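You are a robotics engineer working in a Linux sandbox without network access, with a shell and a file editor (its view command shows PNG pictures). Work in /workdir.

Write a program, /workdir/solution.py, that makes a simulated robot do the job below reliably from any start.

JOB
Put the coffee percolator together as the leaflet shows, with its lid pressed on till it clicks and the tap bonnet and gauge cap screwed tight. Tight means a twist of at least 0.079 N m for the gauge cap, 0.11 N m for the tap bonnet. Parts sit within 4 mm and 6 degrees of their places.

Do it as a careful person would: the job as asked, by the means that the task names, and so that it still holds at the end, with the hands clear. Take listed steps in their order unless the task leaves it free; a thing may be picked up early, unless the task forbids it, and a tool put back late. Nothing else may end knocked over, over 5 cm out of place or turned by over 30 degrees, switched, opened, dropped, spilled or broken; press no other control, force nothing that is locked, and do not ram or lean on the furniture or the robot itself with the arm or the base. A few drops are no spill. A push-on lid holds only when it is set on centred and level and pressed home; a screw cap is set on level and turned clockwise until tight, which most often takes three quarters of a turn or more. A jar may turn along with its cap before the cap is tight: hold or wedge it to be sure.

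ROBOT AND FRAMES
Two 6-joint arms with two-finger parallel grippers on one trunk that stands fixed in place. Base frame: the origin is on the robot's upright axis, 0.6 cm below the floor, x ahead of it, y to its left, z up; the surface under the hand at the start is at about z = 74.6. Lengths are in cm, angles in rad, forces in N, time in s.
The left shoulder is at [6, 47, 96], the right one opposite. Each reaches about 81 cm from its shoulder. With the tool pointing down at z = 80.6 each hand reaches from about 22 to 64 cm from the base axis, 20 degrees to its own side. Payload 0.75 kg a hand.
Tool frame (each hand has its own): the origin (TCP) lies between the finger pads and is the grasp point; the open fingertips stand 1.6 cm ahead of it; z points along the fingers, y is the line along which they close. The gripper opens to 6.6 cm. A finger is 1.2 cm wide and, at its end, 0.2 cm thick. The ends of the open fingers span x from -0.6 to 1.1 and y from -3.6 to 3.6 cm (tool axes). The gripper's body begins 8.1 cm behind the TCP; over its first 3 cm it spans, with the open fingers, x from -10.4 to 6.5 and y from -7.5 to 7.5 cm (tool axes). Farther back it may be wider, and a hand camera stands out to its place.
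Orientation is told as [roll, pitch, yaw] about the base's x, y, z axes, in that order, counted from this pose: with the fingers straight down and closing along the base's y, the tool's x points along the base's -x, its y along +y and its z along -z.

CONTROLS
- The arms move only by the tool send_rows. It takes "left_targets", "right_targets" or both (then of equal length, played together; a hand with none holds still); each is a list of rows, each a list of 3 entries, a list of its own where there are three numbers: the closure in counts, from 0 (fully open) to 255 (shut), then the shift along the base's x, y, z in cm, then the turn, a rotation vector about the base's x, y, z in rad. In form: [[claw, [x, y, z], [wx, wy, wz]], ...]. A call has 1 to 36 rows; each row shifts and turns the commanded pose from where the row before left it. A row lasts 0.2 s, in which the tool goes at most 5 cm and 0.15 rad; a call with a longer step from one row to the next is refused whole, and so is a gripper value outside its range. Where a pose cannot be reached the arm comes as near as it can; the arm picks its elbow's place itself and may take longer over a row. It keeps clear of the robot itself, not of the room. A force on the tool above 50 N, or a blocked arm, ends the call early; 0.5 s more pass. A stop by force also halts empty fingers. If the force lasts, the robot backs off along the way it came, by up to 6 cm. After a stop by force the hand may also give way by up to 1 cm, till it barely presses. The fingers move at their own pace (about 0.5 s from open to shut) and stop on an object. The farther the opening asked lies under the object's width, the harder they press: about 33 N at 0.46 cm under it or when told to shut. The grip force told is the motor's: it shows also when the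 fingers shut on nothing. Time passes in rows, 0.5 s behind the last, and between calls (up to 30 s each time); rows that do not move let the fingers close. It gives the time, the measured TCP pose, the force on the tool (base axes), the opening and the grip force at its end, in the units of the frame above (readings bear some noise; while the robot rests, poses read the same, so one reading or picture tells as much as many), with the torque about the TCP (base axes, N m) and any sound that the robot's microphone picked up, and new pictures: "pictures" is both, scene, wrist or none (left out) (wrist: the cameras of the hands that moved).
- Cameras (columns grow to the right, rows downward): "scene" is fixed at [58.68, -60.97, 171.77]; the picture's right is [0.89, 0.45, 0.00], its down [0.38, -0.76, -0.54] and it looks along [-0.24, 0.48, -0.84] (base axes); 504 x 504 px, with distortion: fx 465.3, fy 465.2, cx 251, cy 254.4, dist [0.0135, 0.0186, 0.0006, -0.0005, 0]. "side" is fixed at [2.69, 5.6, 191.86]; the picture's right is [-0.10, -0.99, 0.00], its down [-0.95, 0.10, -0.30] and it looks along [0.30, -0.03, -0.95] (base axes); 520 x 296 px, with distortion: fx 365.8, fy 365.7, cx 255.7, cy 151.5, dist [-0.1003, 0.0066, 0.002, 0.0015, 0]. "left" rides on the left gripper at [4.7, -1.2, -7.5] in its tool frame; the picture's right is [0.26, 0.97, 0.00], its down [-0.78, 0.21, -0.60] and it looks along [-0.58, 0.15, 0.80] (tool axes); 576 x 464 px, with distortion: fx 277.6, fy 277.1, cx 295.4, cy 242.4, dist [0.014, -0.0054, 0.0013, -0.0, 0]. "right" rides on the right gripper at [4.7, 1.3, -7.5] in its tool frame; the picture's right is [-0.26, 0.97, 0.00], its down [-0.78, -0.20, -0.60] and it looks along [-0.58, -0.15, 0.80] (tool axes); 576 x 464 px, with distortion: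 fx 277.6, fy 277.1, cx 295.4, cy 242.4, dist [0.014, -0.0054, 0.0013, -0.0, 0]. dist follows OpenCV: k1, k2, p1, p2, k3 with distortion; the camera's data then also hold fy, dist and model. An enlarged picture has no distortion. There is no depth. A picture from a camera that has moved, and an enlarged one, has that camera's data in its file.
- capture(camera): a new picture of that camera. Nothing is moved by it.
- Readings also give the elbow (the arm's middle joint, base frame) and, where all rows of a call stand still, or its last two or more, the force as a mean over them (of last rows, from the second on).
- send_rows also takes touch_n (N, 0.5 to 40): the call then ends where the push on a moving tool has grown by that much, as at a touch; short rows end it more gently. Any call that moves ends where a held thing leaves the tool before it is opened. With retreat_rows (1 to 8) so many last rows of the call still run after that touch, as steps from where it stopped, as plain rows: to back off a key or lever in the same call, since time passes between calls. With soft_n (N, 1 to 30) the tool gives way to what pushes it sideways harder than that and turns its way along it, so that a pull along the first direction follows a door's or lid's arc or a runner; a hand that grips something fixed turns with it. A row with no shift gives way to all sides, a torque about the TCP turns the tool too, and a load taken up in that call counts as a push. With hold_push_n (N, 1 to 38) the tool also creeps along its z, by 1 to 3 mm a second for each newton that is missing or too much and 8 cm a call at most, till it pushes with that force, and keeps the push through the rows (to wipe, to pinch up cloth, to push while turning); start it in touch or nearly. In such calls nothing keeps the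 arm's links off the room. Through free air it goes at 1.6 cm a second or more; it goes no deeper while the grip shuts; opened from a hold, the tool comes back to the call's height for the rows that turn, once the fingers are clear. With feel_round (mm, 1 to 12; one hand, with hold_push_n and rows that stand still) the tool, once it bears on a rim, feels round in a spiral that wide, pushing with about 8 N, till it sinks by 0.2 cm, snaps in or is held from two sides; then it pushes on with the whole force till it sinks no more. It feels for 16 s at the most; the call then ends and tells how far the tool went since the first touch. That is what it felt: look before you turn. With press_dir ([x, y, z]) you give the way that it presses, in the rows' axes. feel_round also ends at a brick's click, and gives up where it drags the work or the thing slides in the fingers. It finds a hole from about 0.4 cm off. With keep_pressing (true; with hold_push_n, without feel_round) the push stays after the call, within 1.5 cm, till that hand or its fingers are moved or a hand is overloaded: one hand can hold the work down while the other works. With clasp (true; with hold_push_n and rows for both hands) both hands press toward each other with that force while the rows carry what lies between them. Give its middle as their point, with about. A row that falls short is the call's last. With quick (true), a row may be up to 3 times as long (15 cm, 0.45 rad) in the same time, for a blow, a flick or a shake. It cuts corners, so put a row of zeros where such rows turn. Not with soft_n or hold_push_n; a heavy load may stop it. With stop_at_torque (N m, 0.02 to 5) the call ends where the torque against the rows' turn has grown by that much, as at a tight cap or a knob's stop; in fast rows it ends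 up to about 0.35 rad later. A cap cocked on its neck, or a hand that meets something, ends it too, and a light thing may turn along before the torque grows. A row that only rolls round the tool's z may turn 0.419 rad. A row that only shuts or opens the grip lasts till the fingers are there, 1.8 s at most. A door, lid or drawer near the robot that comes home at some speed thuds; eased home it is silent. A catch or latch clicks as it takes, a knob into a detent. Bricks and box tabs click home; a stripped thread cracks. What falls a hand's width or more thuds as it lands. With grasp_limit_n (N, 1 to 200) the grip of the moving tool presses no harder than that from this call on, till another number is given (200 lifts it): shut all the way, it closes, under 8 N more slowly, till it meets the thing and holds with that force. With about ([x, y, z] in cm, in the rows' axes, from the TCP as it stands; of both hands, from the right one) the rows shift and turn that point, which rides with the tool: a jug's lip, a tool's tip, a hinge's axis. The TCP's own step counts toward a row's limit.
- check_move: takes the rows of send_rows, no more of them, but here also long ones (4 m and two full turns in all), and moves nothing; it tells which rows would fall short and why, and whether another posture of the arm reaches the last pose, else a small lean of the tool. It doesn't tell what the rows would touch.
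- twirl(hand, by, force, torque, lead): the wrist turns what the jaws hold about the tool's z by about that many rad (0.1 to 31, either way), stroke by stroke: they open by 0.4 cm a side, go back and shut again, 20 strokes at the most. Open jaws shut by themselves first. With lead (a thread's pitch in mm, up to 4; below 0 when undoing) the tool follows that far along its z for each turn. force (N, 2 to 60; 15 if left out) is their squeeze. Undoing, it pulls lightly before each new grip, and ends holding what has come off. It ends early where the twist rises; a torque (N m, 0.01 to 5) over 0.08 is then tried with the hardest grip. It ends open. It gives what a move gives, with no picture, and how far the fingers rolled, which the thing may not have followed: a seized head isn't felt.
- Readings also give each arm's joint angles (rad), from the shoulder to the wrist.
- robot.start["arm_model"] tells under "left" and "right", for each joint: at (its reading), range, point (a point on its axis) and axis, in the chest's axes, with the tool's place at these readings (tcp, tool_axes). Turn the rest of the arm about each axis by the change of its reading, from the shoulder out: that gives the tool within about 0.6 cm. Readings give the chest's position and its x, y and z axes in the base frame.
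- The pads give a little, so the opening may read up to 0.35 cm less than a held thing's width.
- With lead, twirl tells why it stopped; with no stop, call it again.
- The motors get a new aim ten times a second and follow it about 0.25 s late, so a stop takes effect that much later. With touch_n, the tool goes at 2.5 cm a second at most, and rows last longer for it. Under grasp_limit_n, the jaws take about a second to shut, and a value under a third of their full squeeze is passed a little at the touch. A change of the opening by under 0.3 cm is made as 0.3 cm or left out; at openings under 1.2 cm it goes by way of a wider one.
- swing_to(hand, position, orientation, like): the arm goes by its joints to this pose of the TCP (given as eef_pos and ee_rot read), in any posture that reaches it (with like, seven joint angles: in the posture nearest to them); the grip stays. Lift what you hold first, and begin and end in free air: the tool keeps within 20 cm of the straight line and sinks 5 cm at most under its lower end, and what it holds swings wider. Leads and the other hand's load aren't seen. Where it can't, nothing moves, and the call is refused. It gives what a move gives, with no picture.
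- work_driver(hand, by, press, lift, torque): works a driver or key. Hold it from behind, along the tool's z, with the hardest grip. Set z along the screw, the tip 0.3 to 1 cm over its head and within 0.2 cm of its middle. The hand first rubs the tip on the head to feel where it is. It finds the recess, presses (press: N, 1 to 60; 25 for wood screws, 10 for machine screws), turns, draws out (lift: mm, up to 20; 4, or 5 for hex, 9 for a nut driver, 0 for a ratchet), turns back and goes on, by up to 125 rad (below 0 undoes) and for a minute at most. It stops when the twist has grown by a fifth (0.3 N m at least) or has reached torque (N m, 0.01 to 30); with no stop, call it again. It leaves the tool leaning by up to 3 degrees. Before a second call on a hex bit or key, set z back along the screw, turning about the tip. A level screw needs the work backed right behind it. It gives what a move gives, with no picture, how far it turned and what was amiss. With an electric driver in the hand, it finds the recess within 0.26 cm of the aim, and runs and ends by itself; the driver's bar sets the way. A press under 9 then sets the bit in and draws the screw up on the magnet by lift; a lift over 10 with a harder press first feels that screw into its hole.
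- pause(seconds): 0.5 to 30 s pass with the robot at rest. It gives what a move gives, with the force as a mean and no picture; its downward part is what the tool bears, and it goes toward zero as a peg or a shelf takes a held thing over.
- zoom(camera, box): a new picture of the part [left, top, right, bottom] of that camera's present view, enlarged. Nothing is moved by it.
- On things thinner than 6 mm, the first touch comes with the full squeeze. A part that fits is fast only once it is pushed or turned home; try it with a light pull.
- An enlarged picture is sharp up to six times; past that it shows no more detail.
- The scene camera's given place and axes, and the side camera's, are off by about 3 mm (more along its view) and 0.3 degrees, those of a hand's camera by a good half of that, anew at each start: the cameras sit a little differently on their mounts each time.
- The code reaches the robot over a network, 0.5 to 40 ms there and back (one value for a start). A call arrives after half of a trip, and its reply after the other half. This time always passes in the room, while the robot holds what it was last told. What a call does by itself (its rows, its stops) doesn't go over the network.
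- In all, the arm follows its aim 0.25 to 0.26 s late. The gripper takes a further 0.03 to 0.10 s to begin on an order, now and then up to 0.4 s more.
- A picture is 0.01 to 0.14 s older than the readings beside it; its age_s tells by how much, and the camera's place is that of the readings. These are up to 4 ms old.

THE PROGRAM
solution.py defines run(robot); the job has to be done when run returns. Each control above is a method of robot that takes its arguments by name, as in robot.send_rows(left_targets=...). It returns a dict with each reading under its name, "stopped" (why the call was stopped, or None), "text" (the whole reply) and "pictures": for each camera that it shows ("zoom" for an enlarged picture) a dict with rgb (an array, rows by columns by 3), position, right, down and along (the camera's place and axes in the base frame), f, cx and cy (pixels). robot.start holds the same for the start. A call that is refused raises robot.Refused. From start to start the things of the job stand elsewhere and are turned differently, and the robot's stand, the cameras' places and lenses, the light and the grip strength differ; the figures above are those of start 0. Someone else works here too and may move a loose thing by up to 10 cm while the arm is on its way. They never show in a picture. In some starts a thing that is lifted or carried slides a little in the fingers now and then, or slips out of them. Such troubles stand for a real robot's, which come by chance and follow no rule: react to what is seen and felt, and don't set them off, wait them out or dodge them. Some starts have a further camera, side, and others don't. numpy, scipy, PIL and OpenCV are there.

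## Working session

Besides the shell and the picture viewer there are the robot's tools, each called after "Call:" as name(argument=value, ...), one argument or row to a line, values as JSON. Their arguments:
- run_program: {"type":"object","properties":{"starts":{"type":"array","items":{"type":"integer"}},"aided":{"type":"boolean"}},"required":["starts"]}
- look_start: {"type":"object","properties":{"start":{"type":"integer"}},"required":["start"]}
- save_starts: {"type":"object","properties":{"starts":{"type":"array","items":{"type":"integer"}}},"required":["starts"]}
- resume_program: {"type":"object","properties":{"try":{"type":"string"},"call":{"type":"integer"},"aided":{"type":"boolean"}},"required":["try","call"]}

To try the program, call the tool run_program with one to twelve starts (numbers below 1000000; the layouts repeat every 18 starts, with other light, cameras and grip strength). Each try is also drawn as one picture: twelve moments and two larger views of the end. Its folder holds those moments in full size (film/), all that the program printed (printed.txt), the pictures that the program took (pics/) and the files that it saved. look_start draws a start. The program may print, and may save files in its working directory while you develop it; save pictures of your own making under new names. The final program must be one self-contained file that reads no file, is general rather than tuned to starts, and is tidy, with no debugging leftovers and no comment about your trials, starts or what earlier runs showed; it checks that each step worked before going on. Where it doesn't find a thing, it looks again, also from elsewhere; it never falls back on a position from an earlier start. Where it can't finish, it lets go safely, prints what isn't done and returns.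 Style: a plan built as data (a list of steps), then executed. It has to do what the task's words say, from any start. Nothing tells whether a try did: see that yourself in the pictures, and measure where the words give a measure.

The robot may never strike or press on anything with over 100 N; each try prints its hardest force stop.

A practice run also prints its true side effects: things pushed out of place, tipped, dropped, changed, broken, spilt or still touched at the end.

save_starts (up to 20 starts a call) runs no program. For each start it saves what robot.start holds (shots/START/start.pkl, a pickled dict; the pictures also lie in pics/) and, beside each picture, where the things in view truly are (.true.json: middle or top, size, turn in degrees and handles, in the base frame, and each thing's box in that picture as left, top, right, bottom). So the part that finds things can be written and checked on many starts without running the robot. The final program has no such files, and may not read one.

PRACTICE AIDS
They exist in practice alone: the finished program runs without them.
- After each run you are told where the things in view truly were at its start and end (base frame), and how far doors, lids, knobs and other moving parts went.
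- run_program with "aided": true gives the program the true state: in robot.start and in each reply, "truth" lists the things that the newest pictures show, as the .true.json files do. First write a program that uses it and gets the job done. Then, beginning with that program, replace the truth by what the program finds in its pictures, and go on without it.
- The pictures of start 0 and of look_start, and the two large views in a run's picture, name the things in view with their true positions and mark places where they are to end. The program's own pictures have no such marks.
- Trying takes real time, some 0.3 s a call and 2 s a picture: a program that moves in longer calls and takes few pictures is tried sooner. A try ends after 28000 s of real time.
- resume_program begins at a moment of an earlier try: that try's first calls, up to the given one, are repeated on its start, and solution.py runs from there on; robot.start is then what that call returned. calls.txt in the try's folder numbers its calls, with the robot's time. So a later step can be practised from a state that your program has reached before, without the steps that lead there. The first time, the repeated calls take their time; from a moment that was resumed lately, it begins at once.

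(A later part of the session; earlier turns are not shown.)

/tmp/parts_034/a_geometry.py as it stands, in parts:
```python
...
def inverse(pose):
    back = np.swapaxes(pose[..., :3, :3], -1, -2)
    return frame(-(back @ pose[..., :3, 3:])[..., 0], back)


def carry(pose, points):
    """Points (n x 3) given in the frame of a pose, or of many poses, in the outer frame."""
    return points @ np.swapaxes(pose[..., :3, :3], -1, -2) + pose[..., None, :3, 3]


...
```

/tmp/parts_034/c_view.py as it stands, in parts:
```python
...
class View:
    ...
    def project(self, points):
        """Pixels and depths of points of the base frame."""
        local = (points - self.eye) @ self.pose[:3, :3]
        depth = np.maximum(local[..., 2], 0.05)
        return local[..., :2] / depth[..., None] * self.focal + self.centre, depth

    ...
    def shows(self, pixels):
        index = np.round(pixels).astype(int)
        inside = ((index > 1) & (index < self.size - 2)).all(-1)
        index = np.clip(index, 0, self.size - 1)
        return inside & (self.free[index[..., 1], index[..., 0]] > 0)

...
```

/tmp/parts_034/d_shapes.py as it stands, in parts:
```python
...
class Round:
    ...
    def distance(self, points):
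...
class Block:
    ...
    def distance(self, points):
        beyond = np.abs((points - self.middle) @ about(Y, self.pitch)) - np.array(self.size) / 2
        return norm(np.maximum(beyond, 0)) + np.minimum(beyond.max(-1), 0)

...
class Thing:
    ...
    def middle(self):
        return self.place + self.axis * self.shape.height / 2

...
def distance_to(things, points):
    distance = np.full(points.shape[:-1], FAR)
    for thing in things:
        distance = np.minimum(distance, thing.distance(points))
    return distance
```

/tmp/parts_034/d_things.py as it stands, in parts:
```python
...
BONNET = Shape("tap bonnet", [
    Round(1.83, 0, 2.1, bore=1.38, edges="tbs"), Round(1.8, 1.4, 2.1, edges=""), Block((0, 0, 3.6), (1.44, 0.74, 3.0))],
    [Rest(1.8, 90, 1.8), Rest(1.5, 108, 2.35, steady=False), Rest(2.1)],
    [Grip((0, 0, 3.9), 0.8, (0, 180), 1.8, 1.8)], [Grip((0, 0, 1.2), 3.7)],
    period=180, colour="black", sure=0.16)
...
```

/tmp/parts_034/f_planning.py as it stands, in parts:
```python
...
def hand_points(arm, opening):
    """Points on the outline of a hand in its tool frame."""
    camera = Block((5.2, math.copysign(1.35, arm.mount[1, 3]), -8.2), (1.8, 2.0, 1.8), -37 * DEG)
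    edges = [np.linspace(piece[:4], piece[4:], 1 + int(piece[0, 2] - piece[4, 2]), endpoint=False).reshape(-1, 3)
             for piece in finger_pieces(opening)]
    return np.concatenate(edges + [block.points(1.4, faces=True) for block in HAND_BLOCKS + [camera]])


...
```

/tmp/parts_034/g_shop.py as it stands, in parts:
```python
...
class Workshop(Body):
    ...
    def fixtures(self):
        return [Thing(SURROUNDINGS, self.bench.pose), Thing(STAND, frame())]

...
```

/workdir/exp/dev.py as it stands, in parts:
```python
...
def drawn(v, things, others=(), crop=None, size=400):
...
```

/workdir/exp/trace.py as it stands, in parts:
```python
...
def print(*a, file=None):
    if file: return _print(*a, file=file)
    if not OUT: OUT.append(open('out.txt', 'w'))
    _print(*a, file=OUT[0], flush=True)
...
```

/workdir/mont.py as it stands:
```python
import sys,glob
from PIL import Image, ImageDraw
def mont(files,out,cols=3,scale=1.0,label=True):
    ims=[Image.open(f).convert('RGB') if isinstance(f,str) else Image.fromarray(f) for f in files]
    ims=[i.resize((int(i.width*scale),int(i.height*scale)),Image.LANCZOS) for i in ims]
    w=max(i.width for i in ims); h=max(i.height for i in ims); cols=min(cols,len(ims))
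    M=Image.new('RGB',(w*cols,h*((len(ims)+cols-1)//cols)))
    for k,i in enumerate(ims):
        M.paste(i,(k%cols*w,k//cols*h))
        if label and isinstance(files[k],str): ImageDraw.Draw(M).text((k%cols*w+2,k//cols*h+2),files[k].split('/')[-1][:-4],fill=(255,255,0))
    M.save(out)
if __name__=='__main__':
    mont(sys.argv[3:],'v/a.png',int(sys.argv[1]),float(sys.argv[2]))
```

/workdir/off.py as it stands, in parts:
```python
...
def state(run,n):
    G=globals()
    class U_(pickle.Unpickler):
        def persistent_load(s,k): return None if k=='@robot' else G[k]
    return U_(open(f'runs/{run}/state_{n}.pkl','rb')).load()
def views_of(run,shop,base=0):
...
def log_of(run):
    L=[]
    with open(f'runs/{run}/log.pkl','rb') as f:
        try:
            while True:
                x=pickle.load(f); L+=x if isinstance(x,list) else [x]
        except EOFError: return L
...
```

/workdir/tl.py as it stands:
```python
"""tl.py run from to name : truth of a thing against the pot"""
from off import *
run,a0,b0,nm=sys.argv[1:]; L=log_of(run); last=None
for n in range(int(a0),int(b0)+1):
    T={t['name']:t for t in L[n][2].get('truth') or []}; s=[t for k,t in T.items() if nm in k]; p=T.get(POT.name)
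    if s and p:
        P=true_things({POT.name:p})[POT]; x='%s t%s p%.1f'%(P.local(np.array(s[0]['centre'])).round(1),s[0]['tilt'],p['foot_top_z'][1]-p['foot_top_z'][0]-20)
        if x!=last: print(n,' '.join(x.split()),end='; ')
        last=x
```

```bash
cd /workdir; ./o 034_start13 481 512 "fit <\|state s" | cut -c1-190; cat > t11.py <<'EOF'
from off import *
L=log_of('034_start13')
for n in list(range(461,470))+list(range(503,512))+list(range(652,665)):
    r=L[n][2]
    if 'right_joint angles' in r: print(n,L[n][0],r['right_joint angles'],r['right_eef_pos'],r['right_wrist_force'],r['right_gripper_width'],[(t['centre'],t['tilt'],t['yaw']) for t in r.get('truth') or [] if 'bonnet' in t['name']])
shop,step,x=state('034_start13',503); print(shop.table,shop.bench.place)
EOF
python3 t11.py; ls runs/034_start13/fit_50* runs/034_start13/pics | grep "50[0-9]"
```

```text
 #481 glide let_go miss [0. 0.07 -0.03] turn [0.22 0.01 0.01] F [1.93 -0.01 -1.89] 
 FIND pot 0.31 at [44.01 -2.37 84.69] tilt 0 off [0.3 -0.52 -0.01]
 FIND pot 0.42 at [43.99 -2.37 86.59] tilt 0 off [0.28 -0.52 1.89]
 FIND tube holder 0.62 at [45.1 -47.44 76.27] tilt 0 off [-0.3 -0.54 0.07]
 #502 fit locate gauge tube share 0.36 n 700 d [0.04 -0.12 0.04]
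 FIND tap bonnet 0.48 at [54.01 -57.33 76.48] tilt 90 off [-0.39 -0.73 0.08]
 FIND gauge cap 0.65 at [37.86 -53.92 75.79] tilt 0 off [-0.34 -0.52 -0.01]
 #505 fit take_hold tap bonnet share 0.46 n 192 d [0.05 0.1 -0.04] turn [6.3 -2.72 0.97]
 #506 settle tol 0.350 in 1: [-0.01 -0.05 -0.17]
 #507 fit take_hold tap bonnet share 0.45 n 372 d [0.05 0.13 -0.08] turn [7.12 -2.1 1.39]
 #510 send_rows stopped in row 3 (right hand): the force on the tool passed its limit at 51 N (the readings are from after the stop); the commanded pose is now the measur
Trouble while trying to screw the tap bonnet tight: stopped in row 3 (right hand): the force on the tool passed its limit at 51 N (the readings are from after the stop); 
 #510 state trouble
 FIND pot 0.33 at [44.01 -2.36 84.69] tilt 0 off [0.31 -0.51 -0.01]
 FIND pot 0.41 at [44. -2.36 86.58] tilt 0 off [0.29 -0.51 1.88]
 FIND tube holder 0.63 at [45.11 -47.44 76.26] tilt 0 off [-0.29 -0.54 0.06]
461 send_rows [-0.051, 0.293, 0.0, 2.217, -1.887, 0.307, 2.114] [50.5, -54.97, 84.54] [1.1, -0.7, 1.1] 5.94 [([54.0, -57.0, 76.5], 90, 155.0)]
462 send_rows [-0.044, 0.384, 0.0, 2.22, -2.089, 0.356, 2.34] [50.39, -54.98, 81.54] [0.3, -0.1, 1.8] 5.94 [([54.0, -57.0, 76.5], 90, 155.0)]
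464 send_rows [-0.091, 0.492, 0.0, 2.128, -2.222, 0.312, 2.456] [52.45, -56.17, 78.99] [-1.1, 0.5, 2.0] 5.94 [([54.0, -57.0, 76.5], 90, 155.0)]
466 send_rows [-0.113, 0.572, 0.0, 2.053, -2.295, 0.312, 2.512] [54.14, -57.14, 77.35] [-0.7, 0.3, 0.9] 5.94 [([54.0, -57.0, 76.5], 90, 155.0)]
467 send_rows [-0.11, 0.576, 0.0, 2.053, -2.278, 0.319, 2.505] [54.12, -57.08, 77.29] [-2.0, 0.6, 1.6] 5.94 [([54.0, -57.0, 76.5], 90, 155.0)]
469 send_rows [-0.106, 0.576, 0.0, 2.051, -2.272, 0.319, 2.499] [54.15, -56.96, 77.24] [-2.0, -0.2, 1.5] 3.5 [([54.0, -57.0, 76.5], 90, 102.0)]
503 send_rows [-0.377, 0.199, 0.0, 2.086, 1.189, 0.77, 1.314] [49.72, -50.44, 91.3] [-0.7, 0.0, 1.1] 4.6 [([54.4, -56.6, 76.4], 90, 64.0)]
504 send_rows [-0.463, 0.438, 0.0, 2.119, 1.597, 0.473, 1.826] [50.05, -58.78, 80.94] [-0.3, 0.1, 1.0] 4.6 [([54.4, -56.6, 76.4], 90, 64.0)]
506 send_rows [-0.471, 0.581, 0.0, 2.025, 1.705, 0.583, 1.751] [52.38, -58.41, 78.36] [-2.4, 1.4, 1.7] 4.6 [([54.4, -56.6, 76.4], 90, 64.0)]
508 send_rows [-0.454, 0.637, 0.0, 1.969, 1.695, 0.586, 1.78] [53.62, -57.98, 77.2] [-22.6, 2.4, 18.8] 4.52 [([54.4, -56.6, 76.4], 90, 64.0)]
509 send_rows [-0.454, 0.639, 0.0, 1.967, 1.695, 0.586, 1.78] [53.65, -58.02, 77.1] [-37.0, 3.6, 29.1] 4.46 [([54.4, -56.6, 76.4], 90, 64.0)]
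510 send_rows [-0.457, 0.637, 0.0, 1.967, 1.688, 0.593, 1.785] [53.62, -57.99, 77.22] [-7.2, 1.2, 9.5] 4.52 [([54.4, -56.6, 76.4], 90, 64.0)]
511 send_rows [-0.457, 0.637, 0.0, 1.967, 1.688, 0.593, 1.785] [53.61, -57.99, 77.23] [-4.3, 1.9, 7.7] 4.52 [([54.4, -56.6, 76.4], 90, 64.0)]
652 send_rows [-0.398, 0.161, 0.0, 2.122, 1.201, 0.759, 1.319] [48.84, -51.09, 91.81] [0.0, -0.9, 1.4] 4.6 [([54.4, -56.6, 76.4], 90, 64.0)]
653 send_rows [-0.454, 0.415, 0.0, 2.142, 1.609, 0.442, 1.813] [49.61, -58.74, 81.12] [1.0, 0.0, 0.1] 4.6 [([54.4, -56.6, 76.4], 90, 64.0)]
655 send_rows [-0.466, 0.579, 0.0, 2.037, 1.726, 0.567, 1.738] [52.14, -58.33, 78.09] [-2.1, 0.3, 1.5] 4.6 [([54.4, -56.6, 76.4], 90, 64.0)]
657 send_rows [-0.374, 0.595, 0.0, 1.991, 1.751, 0.393, 1.721] [53.84, -57.68, 77.06] [-17.1, 4.1, 14.3] 4.55 [([54.4, -56.6, 76.4], 90, 64.0)]
658 send_rows [-0.368, 0.593, 0.0, 1.986, 1.719, 0.379, 1.742] [53.86, -57.66, 77.04] [-18.4, 3.1, 17.6] 4.53 [([54.4, -56.6, 76.4], 90, 64.0)]
659 send_rows [-0.367, 0.597, 0.0, 1.984, 1.765, 0.374, 1.714] [54.16, -57.77, 77.05] [-14.9, 1.8, 11.1] 4.58 [([54.4, -56.6, 76.4], 90, 64.0)]
660 send_rows [-0.367, 0.597, 0.0, 1.983, 1.756, 0.374, 1.719] [54.16, -57.76, 77.05] [-12.2, -1.3, 11.3] 4.59 [([54.4, -56.6, 76.4], 90, 64.0)]
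661 send_rows [-0.367, 0.597, 0.0, 1.983, 1.749, 0.375, 1.719] [54.16, -57.75, 77.06] [-11.3, -1.1, 10.0] 4.6 [([54.4, -56.6, 76.4], 90, 64.0)]
662 send_rows [-0.368, 0.597, 0.0, 1.981, 1.737, 0.379, 1.719] [54.14, -57.73, 77.07] [-9.5, -1.7, 9.2] 4.61 [([54.4, -56.6, 76.4], 90, 64.0)]
663 send_rows [-0.368, 0.597, 0.0, 1.979, 1.731, 0.379, 1.726] [54.16, -57.74, 77.07] [-3.1, -2.8, 8.0] 4.59 [([54.4, -56.6, 76.4], 90, 64.0)]
664 send_rows [-0.368, 0.597, 0.0, 1.979, 1.735, 0.379, 1.726] [54.17, -57.74, 77.06] [-8.4, -1.0, 8.4] 4.59 [([54.4, -56.6, 76.4], 90, 64.0)]
runs/034_start13/fit_502_tube.jpg
runs/034_start13/fit_505_bonnet.jpg
runs/034_start13/fit_507_bonnet.jpg
502_right.json
502_right.png
504_right.json
504_right.png
505_zoom.json
505_zoom.png
508_right.json
508_right.png
509_zoom.json
509_zoom.pngTraceback (most recent call last):
  File "/workdir/t11.py", line 6, in <module>
    shop,step,x=state('034_start13',503); print(shop.table,shop.bench.place)
                ~~~~~^^^^^^^^^^^^^^^^^^^
  File "/workdir/off.py", line 47, in state
    return U_(open(f'runs/{run}/state_{n}.pkl','rb')).load()
              ~~~~^^^^^^^^^^^^^^^^^^^^^^^^^^^^^^^^^^
FileNotFoundError: [Errno 2] No such file or directory: 'runs/034_start13/state_503.pkl'
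```

```bash
cd /workdir; python3 mont.py 3 0.7 runs/034_start13/pics/504_right.png runs/034_start13/pics/508_right.png runs/034_start13/fit_507_bonnet.jpg runs/034_start13/pics/505_zoom.png runs/034_start13/pics/509_zoom.png runs/034_start13/fit_468_bonnet.jpg; grep -n "^50[0-9]\|^51[0-9]" runs/034_start13/calls.txt | cut -c1-100 | head -20
```

```text
500:500 1309.6 s send_rows
501:501 1313.8 s send_rows
502:502 1318.4 s send_rows
503:503 1356.1 s send_rows
504:504 1359.5 s send_rows
505:505 1359.5 s zoom
506:506 1361.8 s send_rows
507:507 1361.8 s zoom
508:508 1363.9 s send_rows
509:509 1365.1 s send_rows
510:510 1366.0 s send_rows
511:511 1367.4 s send_rows
512:512 1369.0 s send_rows
513:513 1370.6 s send_rows
514:514 1372.4 s send_rows
515:515 1380.2 s send_rows
516:516 1383.3 s send_rows
517:517 1385.0 s send_rows
518:518 1389.2 s send_rows
519:519 1393.4 s send_rows
```

View /workdir/v/a.png

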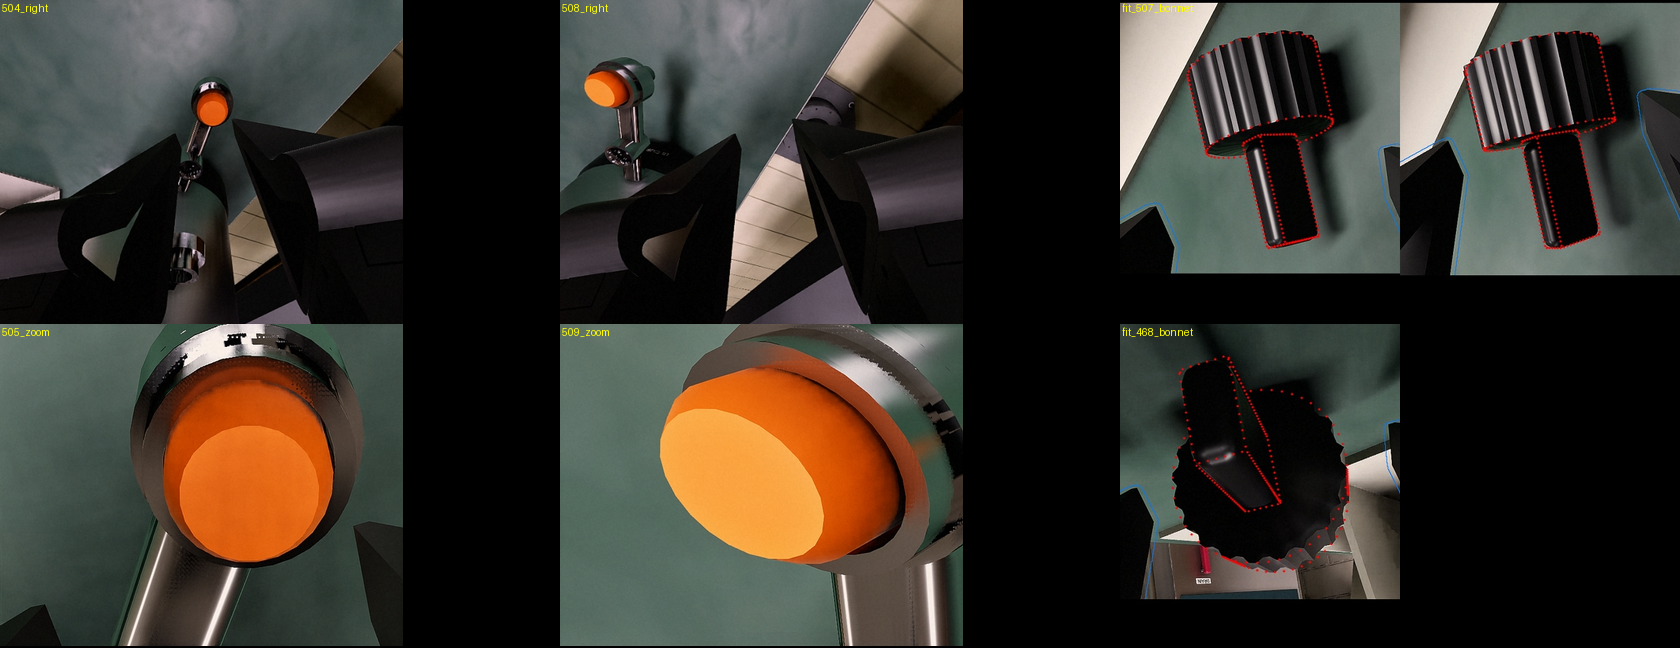

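```bash
cd /workdir; cat > t11.py <<'EOF'
from off import *
for n in (510,539,568,598,629):
    shop,step,x=state('034_start13',n); a=shop.arms[1]
    P=hand_points(a,4.6); W=carry(a.pose,P); B=carry(inverse(shop.bench.pose),W)
    d=distance_to(shop.fixtures(),W); k=d.argmin()
    print(n,'fix %.2f'%d[k],P[k],B[k],'bonnet %.2f'%shop.things[BONNET].distance(W).min(),'low',B[:,2].min(),'maxx',B[B[:,0].argmax()],P[B[:,0].argmax()],'miny',B[B[:,1].argmin()],a.torque,a.force)
print(shop.bench.place, carry(inverse(shop.bench.pose),shop.things[BONNET].middle[None]))
L=log_of('034_start13')
for n in (508,509,538,567,596,597,598,628,657,658): r=L[n][2]; print(n,r.get('right_mean force'),r.get('right_ft_torque'),r.get('right_ee_rot'))
V=views_of('034_start13',shop)
ims=[]
for n in sorted(V):
    if 482<=n<=502 and V[n].arm.side=='right':
        p,d=V[n].project(shop.things[BONNET].middle[None])
        if V[n].shows(p)[0]: ims.append(n); cv2.imwrite('v/b%d.png'%len(ims),drawn(V[n],[shop.bench],size=700)[...,::-1])
print(ims)
EOF
python3 t11.py; python3 mont.py 2 1 v/b1.png v/b2.png v/b3.png v/b4.png
```

```text
510 fix 4.95 [ 0.8 -2.3  1.6] [ 23.38 -46.86   3.67] bonnet 0.38 low 0.21474045623352822 maxx [ 23.45 -46.72   3.8 ] [ 0.8 -2.5  1.6] miny [ 12.25 -57.66   5.84] [-0.11  0.25 -0.11] [-38.81   3.84  33.05]
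539 fix 5.16 [ 0.8 -2.3  1.6] [ 23.15 -46.95   3.73] bonnet 0.27 low 0.2200564821824713 maxx [ 23.22 -46.81   3.87] [ 0.8 -2.5  1.6] miny [ 12.05 -57.82   5.64] [-0.08  0.2  -0.1 ] [-38.84   3.02  31.93]
568 fix 5.12 [ 0.8 -2.3  1.6] [ 23.14 -46.77   3.66] bonnet 0.39 low 0.21042232229626734 maxx [ 23.21 -46.63   3.79] [ 0.8 -2.5  1.6] miny [ 11.98 -57.53   5.86] [-0.08  0.25 -0.09] [-39.05   3.68  32.57]
598 fix 4.94 [ 0.8 -2.3  1.6] [ 23.31 -46.96   3.6 ] bonnet 0.25 low 0.13106957969002053 maxx [ 23.39 -46.83   3.73] [ 0.8 -2.5  1.6] miny [ 12.13 -57.71   5.74] [-0.16  0.92 -0.38] [-38.17   3.25  30.7 ]
629 fix 4.92 [ 0.8 -2.3  1.6] [ 23.42 -46.76   3.68] bonnet 0.46 low 0.215515825883017 maxx [ 23.49 -46.62   3.81] [ 0.8 -2.5  1.6] miny [ 12.3  -57.56   5.82] [-0.13  0.27 -0.1 ] [-38.05   3.72  31.54]
[ 31.84 -10.41  74.56] [[ 21.29 -47.32   1.91]]
508 [-22.72, 2.39, 18.61] [-0.12, 0.58, -0.26] [-0.74, 0.395, 2.365]
509 [-35.46, 3.59, 29.36] [-0.16, 0.9, -0.3] [-0.74, 0.395, 2.365]
538 [-26.84, 1.8, 21.16] [-0.14, 0.75, -0.23] [-0.757, 0.394, 2.364]
567 [-26.5, 2.55, 22.01] [-0.19, 0.69, -0.32] [-0.735, 0.398, 2.358]
596 None None None
597 [-24.65, 2.38, 20.2] [-0.13, 0.62, -0.23] [-0.743, 0.394, 2.359]
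598 [-38.17, 3.25, 30.7] [-0.16, 0.92, -0.38] [-0.747, 0.388, 2.361]
628 [-33.67, 3.38, 28.65] [-0.27, 0.87, -0.36] [-0.742, 0.395, 2.363]
657 [-15.05, 2.61, 12.84] [-0.08, 0.43, -0.25] [-0.576, 0.466, 2.408]
658 [-18.22, 2.99, 17.3] [-0.15, 0.43, -0.28] [-0.555, 0.47, 2.426]
[489, 493, 494, 496, 497, 498, 499, 500, 501]
```

View /workdir/v/a.png

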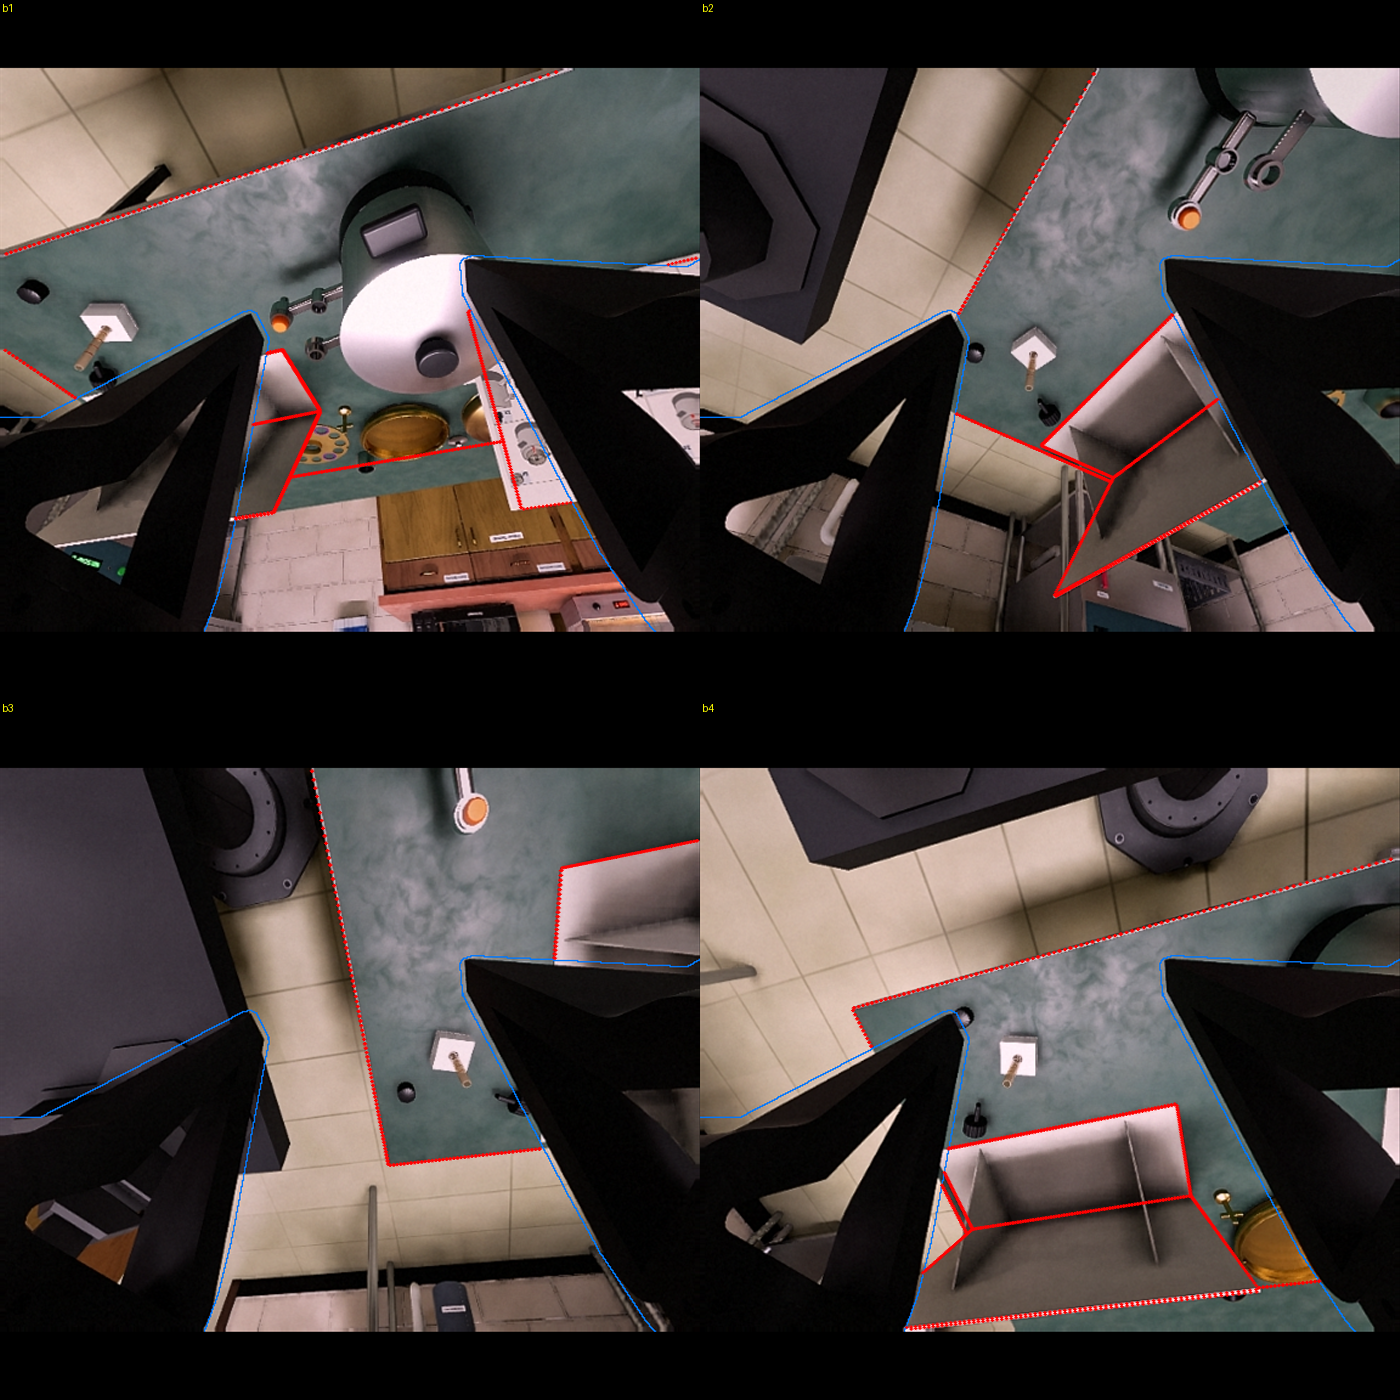

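```bash
cd /workdir; ./o 034_start13 60 260 "FIND [^s]\|FIND.*spreader\|fit check_load\|fit take_hold\|fit locate\|fit <\|state s\|urge\|settle" | cut -c1-170; echo; ./o 034_start16 425 445 "FIND\|fit locate\|fit <\|state s" | cut -c1-170
```

```text
 #66 SUNK pump stem to 5.98 aim 6.10 off [0.15 0. ]
 #70 SUNK pump stem to 5.95 aim 5.90 off [0.3 0.18]
 #72 glide let_go miss [-0.07 0.16 -0.38] turn [-0.06 0.11 0.36] F [0.2 0.03 -1.45] 
 #79 SEAT pump stem [0.05 0.05 -0.04] 0.1 true (array([-0.07, 0.01, 5.95]), 0)
Done: stand the pump stem in the well.
== #79 step 2 slide the spring onto the stem cpu 72 mem 337 14:06
 #89 hold right pot pitch 8 opening 2.98 q [0.43 0.64 1.38 0.13 1.05 1.98]
 #94 glide let_go miss [-0.13 -0.03 0.11] turn [0.12 -0.08 0.08] F [0.21 -0.28 -1.33] 
 #95 glide drag_pot miss [0.08 -0.12 0.04] turn [-0.12 0.14 0.01] F [0.09 0.24 -1.29] 
 #96 fit check_swivel pot share 0.19 n 406 d [-0.59 0.52 0. ] turn [0. 0. 1.67]
 #96 fit check_swivel pot share 0.28 n 292 d [-2.36 0.99 0. ] turn [0. 0. 7.6]
 #96 fit check_swivel pot share 0.30 n 282 d [-1.54 0.41 0. ] turn [0. 0. 4.51]
 #96 fit check_swivel pot share 0.47 n 300 d [-0.7 0.19 0. ] turn [0. 0. 1.76]
 #96 fit check_swivel pot share 0.47 n 300 d [3.17 0.83 0. ] turn [0. 0. -11.12]
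 #96 fit check_swivel pot share 0.26 n 338 d [0.91 0.76 0. ] turn [0. 0. -3.93]
 #96 fit check_swivel pot share 0.18 n 440 d [-0.07 0.31 0. ] turn [0. 0. -0.42]
 #96 fit check_swivel pot share 0.17 n 531 d [-0.69 -0.54 0. ] turn [0. 0. 3.02]
 #96 fit check_swivel pot share 0.16 n 539 d [0.14 0.92 0. ] turn [0. 0. -2.48]
 #96 fit check_pot pot share 0.47 n 300 d [-0. 0. 0.]
 #96 fit check_pot pot share 0.47 n 300 d [-0. 0. 0.]
 #103 hold right pot pitch 8 opening 2.98 q [0.52 0.59 1.47 0.14 1.02 1.95]
 #107 glide let_go miss [-0.2 -0.01 -0.3 ] turn [0.12 0.33 0.2 ] F [-0.1 -0.14 -1.34] 
 #108 glide drag_pot miss [0.1 0.02 0.08] turn [-0.15 0.07 0.01] F [0.25 0.27 -1.29] 
 #109 fit check_swivel pot share 0.17 n 408 d [-0.74 0.58 0. ] turn [0. 0. 2.25]
 #109 fit check_swivel pot share 0.19 n 352 d [0.1 0.02 0. ] turn [0. 0. -1.09]
 #109 fit check_swivel pot share 0.25 n 293 d [0.43 0.01 0. ] turn [0. 0. -2.1]
 #109 fit check_swivel pot share 0.43 n 318 d [-2.31 0.03 0. ] turn [0. 0. 6.94]
 #109 fit check_swivel pot share 0.43 n 318 d [1.59 0.5 0. ] turn [0. 0. -5.94]
 #109 fit check_swivel pot share 0.20 n 409 d [0.01 0.27 0. ] turn [0. 0. -0.75]
 #109 fit check_swivel pot share 0.17 n 466 d [-0.2 0.17 0. ] turn [0. 0. 0.03]
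 #109 fit check_swivel pot share 0.16 n 531 d [-0.86 -0.75 0. ] turn [0. 0. 3.71]
 #109 fit check_swivel pot share 0.15 n 545 d [-0.55 -0.65 0. ] turn [0. 0. 2.92]
 #109 fit check_pot pot share 0.43 n 318 d [-0. -0. 0.]
 #109 fit check_pot pot share 0.43 n 318 d [-0. -0. 0.] turn [0. 0. 0.01]
 #116 hold right pot pitch 8 opening 2.98 q [0.52 0.56 1.52 0.14 1. 1.9 ]
 #119 glide let_go miss [-0.08 -0.07 -0.22] turn [-0.37 0.47 0.23] F [-0.16 -0.17 -1.56] 
 #120 glide drag_pot miss [-0.03 0.09 -0.02] turn [-0.01 -0. 0.22] F [0.13 0.14 -1.28] 
 #121 fit check_swivel pot share 0.17 n 426 d [0.14 -0.07 0. ] turn [0. 0. -1.81]
 #121 fit check_swivel pot share 0.21 n 326 d [-1.36 0.66 0. ] turn [0. 0. 3.68]
 #121 fit check_swivel pot share 0.27 n 274 d [-1.08 0.37 0. ] turn [0. 0. 2.54]
 #121 fit check_swivel pot share 0.45 n 315 d [-3.09 -0.12 0. ] turn [0. 0. 9.2]
 #121 fit check_swivel pot share 0.45 n 315 d [0.78 0.54 0. ] turn [0. 0. -3.68]
 #121 fit check_swivel pot share 0.21 n 393 d [0.04 0.45 0. ] turn [0. 0. -1.31]
 #121 fit check_swivel pot share 0.18 n 460 d [-0.57 0.02 0. ] turn [0. 0. 1.16]
 #121 fit check_swivel pot share 0.16 n 514 d [0.05 0.76 0. ] turn [0. 0. -2.01]
 #121 fit check_swivel pot share 0.15 n 533 d [-0.06 0.84 0. ] turn [0. 0. -2.06]
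 #121 fit check_pot pot share 0.45 n 315 d [0. 0. 0.] turn [0. 0. -0.01]
 #121 fit check_pot pot share 0.45 n 315 d [0. 0. 0.] turn [0. 0. -0.01]
Trouble while trying to slide the spring onto the stem: no hand can take the stem spring the way it lies
 #121 state trouble
 FIND stem spring 0.32 at [58.27 45.2 75.42] tilt 93 off [6.87 7.3 -0.38]
Trouble while trying to slide the spring onto the stem: no hand can take the stem spring the way it lies
 #142 state trouble
 FIND stem spring 0.28 at [58.18 45.2 75.51] tilt 93 off [6.78 7.3 -0.29]
Trouble while trying to slide the spring onto the stem: no hand can take the stem spring the way it lies
 #158 state trouble
 FIND stem spring 0.32 at [58.27 45.21 75.41] tilt 92 off [6.87 7.31 -0.39]
Trouble while trying to slide the spring onto the stem: no hand can take the stem spring the way it lies
 #174 state trouble
 FIND stem spring 0.31 at [58.27 45.19 75.41] tilt 93 off [6.87 7.29 -0.39]
Trouble while trying to slide the spring onto the stem: no hand can take the stem spring the way it lies
 #190 state trouble
 FIND stem spring 0.29 at [52.3 37.35 75.71] tilt 0 off [0.9 -0.55 -0.09]
 #214 fit measure_seat pump stem share 0.52 n 333 d [0.07 -0.03 0.01]
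 #223 hold left stem spring pitch 23 opening 1.53 q [-0.36 0.63 1.73 0.58 0.7 -1.6 ]
 #224 glide pick_up miss [0.11 0.1 -0.04] turn [-0.06 -0.52 0.2 ] F [-0.35 -0.34 -1.68] in pot [-36.63 17.51 4.02]
 #225 load at [0.36 -0.02 1.24] axis [-0.38 -0. -0.93]
 #228 load at [0.37 -0.03 1.23] axis [-0.37 -0. -0.93]
 #230 fit measure_seat pump stem share 0.56 n 162 d [0.02 -0.02 0. ]
 #230 state lined up
 #231 glide engage miss [-0.02 0.06 -0.26] turn [0.14 0.25 -0.16] F [0.92 -1.4 0.62] in pot [0.01 0.06 20.45]
 #239 SUNK stem spring to 18.36 aim 18.60 off [0.07 0.06]
 #244 SUNK stem spring to 14.05 aim 14.30 off [-0.02 0.02]
 #246 glide let_go miss [0.04 0.06 -0.19] turn [0.29 0.12 0.2 ] F [-2.79 2.78 -1.76] 
 #254 SEAT stem spring [0.06 -0.02 0.13] 0.5 true (array([0.03, 0.15, 10.57]), 0)
Done: slide the spring onto the stem.
== #254 step 3 slide the basket onto the stem cpu 331 mem 337 14:19

 #425 fit check_load tap bonnet share 0.45 n 149 d [0.03 0.02 0.04] turn [-0.14 -0.56 0.01]
 #425 fit check_load tap bonnet share 0.45 n 150 d [0.01 -0.02 -0.03] turn [0.4 -0.71 -0.02]
 #425 load at [0.27 0.01 1.35] axis [1. 0. 0.01]
 #429 fit check_load tap bonnet share 0.47 n 150 d [0.04 -0.03 0.04] turn [0.2 0.18 0. ]
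 #429 fit check_load tap bonnet share 0.49 n 149 d [0.05 -0.05 0.09] turn [0.38 0.21 0. ]
 #429 load at [0.3 0.01 1.3 ] axis [1. -0. 0.02]
 #430 settle tol 0.150 in 1: [0.1 -0. -0.04]
 #431 glide set_down miss [-0.09 -0.11 -0.12] turn [-0.27 0.23 0.07] F [0.47 -0.35 0.54] in pot [21.33 5.62 2.57]
 #432 urge sink F [0.33 -0.03 0.78] [21.19 5.67 2.19] lag [-0.55 -0.09 -0.6 ]
 #433 urge sink F [-0.62 -1.31 3.8 ] [21.17 5.66 1.9 ] lag [-0.57 -0.12 -0.71]
 #434 urge sink F [-2.62 -3.18 11.8 ] [21.15 5.68 1.91] lag [-0.61 -0.14 -1.11]
 #434 SUNK tap bonnet to 0.22 aim -0.40 off [0.05 0.03]
 #436 glide let_go miss [0.05 0.03 0.08] turn [0.34 -0.35 -0.15] F [-0.33 0.16 -1.66] 
 #439 fit take_hold tap bonnet share 0.34 n 164 d [0.41 0.25 0.01] turn [-5.03 8.19 -0.49]
 #439 fit take_hold tap bonnet share 0.34 n 164 d [0. -0.01 0.01]
 #440 send_rows the right wrist leant on something, up to 18 N
 #441 send_rows the right wrist leant on something, up to 27 N
Trouble while trying to screw the tap bonnet tight: something holds the right hand 1.5 cm off its goal
 #441 state trouble
 #442 send_rows the right wrist leant on something, up to 27 N
 #443 send_rows the right wrist leant on something, up to 27 N
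```

```bash
cd /workdir; ./o 034_start16 500 1110 "FIND\|fit \|state s\|settle\|let_go\|urge sink\|urge push" | cut -c1-100 | awk '/urge <genexpr>/{n++; if(n%6!=0) next} {print}' | head -70; python3 tl.py 034_start16 520 1100 bonnet | tr ';' '\n' | awk 'NR%6==0' | tr '\n' ';'
```

```text
 #505 hold right tap bonnet pitch 0 opening 0.68 q [0.51 0.35 2.13 -0. 0.66 2.16]
 #506 glide pick_up miss [0.01 -0.1 0.08] turn [-0.15 -0.05 -0.34] F [0.09 -0.1 -1.39] in pot [28.01
 #507 load at [0.09 -0. 1.23] axis [-0. 0.01 -1. ]
 #510 load at [0.1 -0.01 1.23] axis [-0.01 0.01 -1. ]
 #512 state lined up
 #513 glide engage miss [0. 0.03 -0.08] turn [-0.08 0.01 0.46] F [0.12 0.24 0.63] in pot [17.47 -0.0
 #523 SUNK tap bonnet to 8.53 aim 8.35 off [0.04 -0.05]
 #525 send_rows stopped in row 10 (right hand): the torque grew by the amount asked; the commanded p
 #529 urge <genexpr> F [0.03 -0.28 3.88] [17.76 -0.07 8.38] lag [-0. -0.01 -0.01]
 #535 urge <genexpr> F [0.7 0.69 0.35] [17.75 -0.13 8.41] lag [0.04 -0.03 -0.04]
 #541 urge <genexpr> F [0.21 0.1 2.74] [17.71 -0.13 8.42] lag [0.03 -0.05 -0.05]
 #554 send_rows stopped in row 5 (right hand): the torque grew by the amount asked; the commanded po
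 #555 urge <genexpr> F [-0.1 1.2 0. ] [17.56 0. 8.45] lag [0. -0. -0.]
 #561 urge <genexpr> F [0.25 1.21 -0.13] [17.59 -0.01 8.43] lag [0.01 0.01 0.01]
 #567 urge <genexpr> F [-0.29 -0.07 -0.28] [17.6 -0.01 8.46] lag [0.03 0.01 -0.01]
 #573 urge <genexpr> F [-0.29 0.22 0.23] [17.63 -0.09 8.42] lag [0.12 -0.04 0.03]
 #583 send_rows stopped in row 4 (right hand): the torque grew by the amount asked; the commanded po
 #587 urge <genexpr> F [-0.28 0.15 0.03] [17.67 -0.03 8.41] lag [0.01 -0. -0. ]
 #593 urge <genexpr> F [-0.04 1.21 -0.04] [17.67 -0.03 8.41] lag [0.02 -0. 0.01]
 #599 urge <genexpr> F [0.22 1.02 -0.14] [17.68 -0.02 8.41] lag [0.03 -0.01 0.01]
 #612 send_rows stopped in row 3 (right hand): the torque grew by the amount asked; the commanded po
 #613 urge <genexpr> F [-0.31 0.8 0.2 ] [17.69 0.02 8.35] lag [0. -0. -0.]
 #619 urge <genexpr> F [-0.3 0.88 -0.2 ] [17.68 0. 8.35] lag [0.01 -0.02 -0. ]
 #625 urge <genexpr> F [-0.19 -0.33 -0.08] [17.75 -0.09 8.35] lag [0.14 -0.06 -0. ]
 #631 urge <genexpr> F [-0.63 0.58 -0.02] [17.76 -0.16 8.34] lag [0.21 -0.12 0.01]
 #642 send_rows stopped in row 3 (right hand): the torque grew by the amount asked; the commanded po
 #646 urge <genexpr> F [-0.59 0.27 3.21] [17.71 -0.01 8.25] lag [0.03 -0.03 0. ]
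 #652 urge <genexpr> F [-0.71 0.41 1.49] [17.73 -0.02 8.25] lag [0.04 -0.03 0. ]
 #658 urge <genexpr> F [-0.31 0.13 -0.07] [17.73 -0.04 8.24] lag [0.07 -0.06 0.01]
 #670 send_rows stopped in row 4 (right hand): the torque grew by the amount asked; the commanded po
 #671 urge <genexpr> F [-0.21 0.38 2.6 ] [17.79 -0.01 8.17] lag [0. -0. -0.]
 #677 urge <genexpr> F [-0.48 -0.12 -1.09] [17.79 -0.02 8.17] lag [0.01 -0. -0. ]
 #683 urge <genexpr> F [-0.58 -0.14 -1.31] [17.82 -0.01 8.15] lag [0.01 0.02 0.02]
 #689 urge <genexpr> F [-0.14 0.1 -2.57] [17.83 -0. 8.14] lag [0.02 0.01 0.03]
 #702 send_rows stopped in row 3 (right hand): the torque grew by the amount asked; the commanded po
 #706 urge <genexpr> F [-0.29 -0.37 2.64] [17.69 0.03 8.14] lag [-0.01 0.01 0.01]
 #712 urge <genexpr> F [0.5 0.45 0.22] [17.7 0.04 8.14] lag [-0.02 0.03 0.01]
 #718 urge <genexpr> F [-0.31 0.57 0.21] [17.73 -0.02 8.14] lag [0.05 0.01 0.01]
 #731 send_rows stopped in row 5 (right hand): the torque grew by the amount asked; the commanded po
 #732 urge <genexpr> F [0.04 -0.15 0.16] [17.76 0.14 8.11] lag [0. -0. -0.]
 #738 urge <genexpr> F [-0.16 -0.96 1.48] [17.78 0.15 8.11] lag [-0. 0.01 -0. ]
 #744 urge <genexpr> F [-0.21 -1.5 0.33] [17.81 0.18 8.1 ] lag [0. 0.02 0.01]
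 #750 urge <genexpr> F [-0.43 -0.9 0.05] [17.87 0.11 8.11] lag [0.08 0. 0. ]
 #760 send_rows stopped in row 3 (right hand): the torque grew by the amount asked; the commanded po
 #764 urge <genexpr> F [0.23 1.11 -0.19] [17.86 -0.02 8.11] lag [0. -0. -0.01]
 #770 urge <genexpr> F [0.78 1.12 -0.14] [17.86 -0.03 8.11] lag [-0. -0.01 -0.01]
 #776 urge <genexpr> F [0.1 0.83 0.04] [17.87 -0.07 8.1 ] lag [0.04 -0.04 0.01]
 #788 send_rows stopped in row 4 (right hand): the torque grew by the amount asked; the commanded po
 #789 urge <genexpr> F [0.3 0.35 2.75] [17.92 -0.01 8.1 ] lag [0. -0.01 0. ]
 #795 urge <genexpr> F [0.1 1.22 0.4 ] [17.93 -0.01 8.09] lag [-0. -0.01 0.01]
 #801 urge <genexpr> F [0.23 0.78 -2.23] [17.93 -0. 8.09] lag [0.01 -0.01 0.01]
 #807 urge <genexpr> F [-0.06 0.87 -3.98] [17.94 -0.01 8.09] lag [0.03 -0.03 0.01]
 #816 send_rows stopped in row 4 (right hand): the torque grew by the amount asked; the commanded po
 #820 urge <genexpr> F [-0.54 0.43 0.88] [17.96 -0.08 8.1 ] lag [0.01 0. 0. ]
 #826 urge <genexpr> F [0.55 1.01 -1.22] [17.94 -0.09 8.1 ] lag [0.04 -0.04 0.01]
 #832 urge <genexpr> F [0.92 1.67 -4.37] [17.95 -0.09 8.1 ] lag [0.05 -0.06 0.01]
 #846 send_rows stopped in row 4 (right hand): the torque grew by the amount asked; the commanded po
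 #847 urge <genexpr> F [-0.06 1.02 0.19] [18.01 0.03 8.11] lag [-0. 0. 0.]
 #853 urge <genexpr> F [0.47 1.26 -0.02] [18.02 0.01 8.11] lag [0.01 -0.01 0. ]
 #859 urge <genexpr> F [0.34 1.36 0.04] [18.03 -0.06 8.13] lag [0.08 -0.06 -0.02]
 #865 urge <genexpr> F [-0.41 0.15 -0.29] [18.06 -0.08 8.13] lag [0.12 -0.07 -0.02]
 #879 send_rows stopped in row 3 (right hand): the torque grew by the amount asked; the commanded po
 #883 urge <genexpr> F [-0.26 0.28 0.17] [18.04 -0.04 8.15] lag [0.01 -0.01 0. ]
 #889 urge <genexpr> F [-0.05 0.19 -0.09] [18.05 -0.03 8.14] lag [0.01 0. 0.01]
 #895 urge <genexpr> F [-0.46 0.1 -0.06] [18.1 -0.12 8.14] lag [0.11 -0.03 0.01]
 #908 send_rows stopped in row 3 (right hand): the torque grew by the amount asked; the commanded po
 #909 urge <genexpr> F [-0.1 0.59 2.17] [18.17 -0.02 8.1 ] lag [0. -0.01 -0. ]
 #915 urge <genexpr> F [-0.09 0.68 -1.04] [18.18 -0.04 8.11] lag [0.02 -0.01 -0.01]
 #921 urge <genexpr> F [-0.34 0.78 -3.16] [18.18 -0.05 8.1 ] lag [0.03 -0.02 0. ]
 #927 urge <genexpr> F [-0.01 0.73 -3.15] [18.19 -0.06 8.1 ] lag [0.06 -0.03 -0. ]
 528 [17.5 -0.1 11. ] t1 p0.3; 569 [17.5 0.1 11.1] t0 p0.0; 629 [17.5 -0. 11. ] t0 p0.0; 729 [17.5 -0.2 11. ] t0 p0.0; 808 [17.5 -0.2 10.9] t0 p0.0; 846 [17.5 0. 10.9] t0 p0.0; 908 [17.5 -0.1 10.8] t0 p0.0; 1048 [17.4 -0. 10.8] t0 p0.0; ;
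```

```bash
cd /workdir; cat > tw.py <<'EOF'
"""tw.py RUNGLOB : twists of each pull_tight"""
import glob,re,sys
for d in sorted(glob.glob('runs/%s*'%sys.argv[1]),key=lambda s:int(s.split('start')[1])):
    out=[];cur=None
    for l in open(d+'/out.txt'):
        if 'torque grew' in l: cur=[]; out.append(cur); cur.append(re.search(r'#\d+',l).group(0)+'r'+re.search(r'row (\d+)',l).group(1))
        elif 'urge <genexpr>' in l and cur is not None: cur.append('%d'%(100*float(l.split(' T [')[1].split(']')[0].split()[2])))
        else: cur=None
        if l.startswith('Done: screw'): out.append(['OK\n   '])
    print(d[5:],' | '.join(' '.join(c if len(c)<12 else c[:2]+c[2::3]) for c in out[-9:]).rstrip())
EOF
python3 tw.py 034; python3 tw.py 030_start[4589]; grep -c leant runs/0[23]*/out.txt | grep -v ":0"; grep "urge <gen" runs/034_start16/out.txt | sed 's/.*T \[\(.*\)\] in pot.*/\1/' | awk '{printf "%d ", $3*100}' | cut -c1-900
```

```text
034_start12 #697r15 -18 13 17 23 21 20 19 32 | OK
    | #839r12 -16 22 22 24 28 | OK
034_start13 #765r12 -18 16 14 16 22 36 | OK
    | #963r19 -10 11 12 17 50 | OK
034_start14 #548r11 -16 14 19 21 24 | OK
    | #693r19 -17 8 18 10 26 | OK
034_start15 #449r17 -15 7 5 6 4 8 6 5 | #487r27 -8 3 8 9 -1 5 4 9 | #517r3 -10 9 4 6 5 6 10 6 | #546r4 -12 10 11 14 18 18 19 | OK
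    | #730r12 -14 12 10 35 | OK
034_start16 #908r3 -8 6 5 6 8 6 5 7 | #937r3 -10 4 6 5 8 7 8 4 | #1003r4 -6 5 7 9 9 4 8 2 | #1032r4 -9 6 10 7 7 6 3 8 | #1062r5 -10 6 3 6 9 12 15 17 | #1092r3 -23 12 18 20 43 | OK
    | #1232r12 -18 14 18 45 | OK
034_start17 
034_start19 #585r14 7 35 | OK
    | #729r14 -8 10 19 47 | OK
034_start20 
034_start24 #575r15 -5 38 | OK
    | #709r24 -18 39 | OK
034_start25 #555r21 -17 11 9 14 11 12 12 25 44 | OK
    | #713r14 -8 14 16 54 | OK
030_start4 #583r17 -14 24 38 | OK
    | #716r12 -13 23 | OK
030_start5 #491r4 -12 3 9 6 6 6 6 6 | #540r5 -13 4 6 7 6 6 3 6 | #586r14 -15 12 15 15 22 21 14 18 15 39 | OK
    | #741r13 -9 10 27 | OK
030_start8 #641r3 -4 0 5 3 7 8 8 5 | #720r25 -22 16 17 17 20 18 18 33 | OK
    | #862r17 -11 11 18 19 17 28 | OK
030_start9 #500r17 -8 16 35 | OK
    | #642r18 -11 12 37 | OK
runs/034_start16/out.txt:4
0 -5 3 8 8 8 7 7 5 4 3 0 1 1 5 6 4 5 2 8 7 4 -12 5 9 7 9 8 5 10 2 9 2 5 4 4 6 6 2 3 8 3 6 -15 8 7 8 3 5 7 3 7 9 9 7 1 8 7 11 11 7 8 6 5 -9 6 7 7 9 7 5 7 8 5 4 5 9 8 7 10 7 7 6 1 4 -12 8 9 6 5 6 7 9 3 6 9 8 5 3 3 7 7 7 6 6 4 -10 6 3 5 4 2 9 6 7 6 11 4 5 6 5 7 4 5 6 3 4 -10 5 5 3 3 2 5 7 2 6 1 4 7 4 4 6 8 6 1 7 8 -9 8 0 5 7 10 4 8 5 7 3 6 7 4 9 4 7 2 3 5 4 -14 7 8 7 5 8 6 1 9 7 5 7 5 4 8 3 6 5 3 7 6 -14 5 9 5 6 8 6 8 5 4 3 5 3 6 5 7 4 5 6 9 6 -8 5 8 7 6 7 10 7 6 5 4 6 4 9 5 7 9 8 6 6 4 -15 11 11 6 8 7 8 9 6 4 5 6 10 5 4 7 7 7 8 6 0 -14 4 5 8 1 5 4 5 8 2 6 6 6 5 8 5 2 8 5 7 3 -8 6 4 4 5 8 6 6 8 4 8 8 4 6 5 7 5 6 4 7 8 -10 4 7 6 6 5 11 5 7 6 8 7 8 7 7 7 8 5 6 4 5 -6 5 3 4 7 6 5 9 4 9 9 6 6 4 12 6 8 6 5 2 7 -9 6 6 10 10 5 5 7 3 3 7 4 4 6 6 7 3 7 3 8 6 -10 6 8 3 3 3 8 6 4 7 9 7 7 12 6 12 15 15 11 17 12 -23 12 18 20 43 7 7 7 8 3 10 5 -18 14 18 45 
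```

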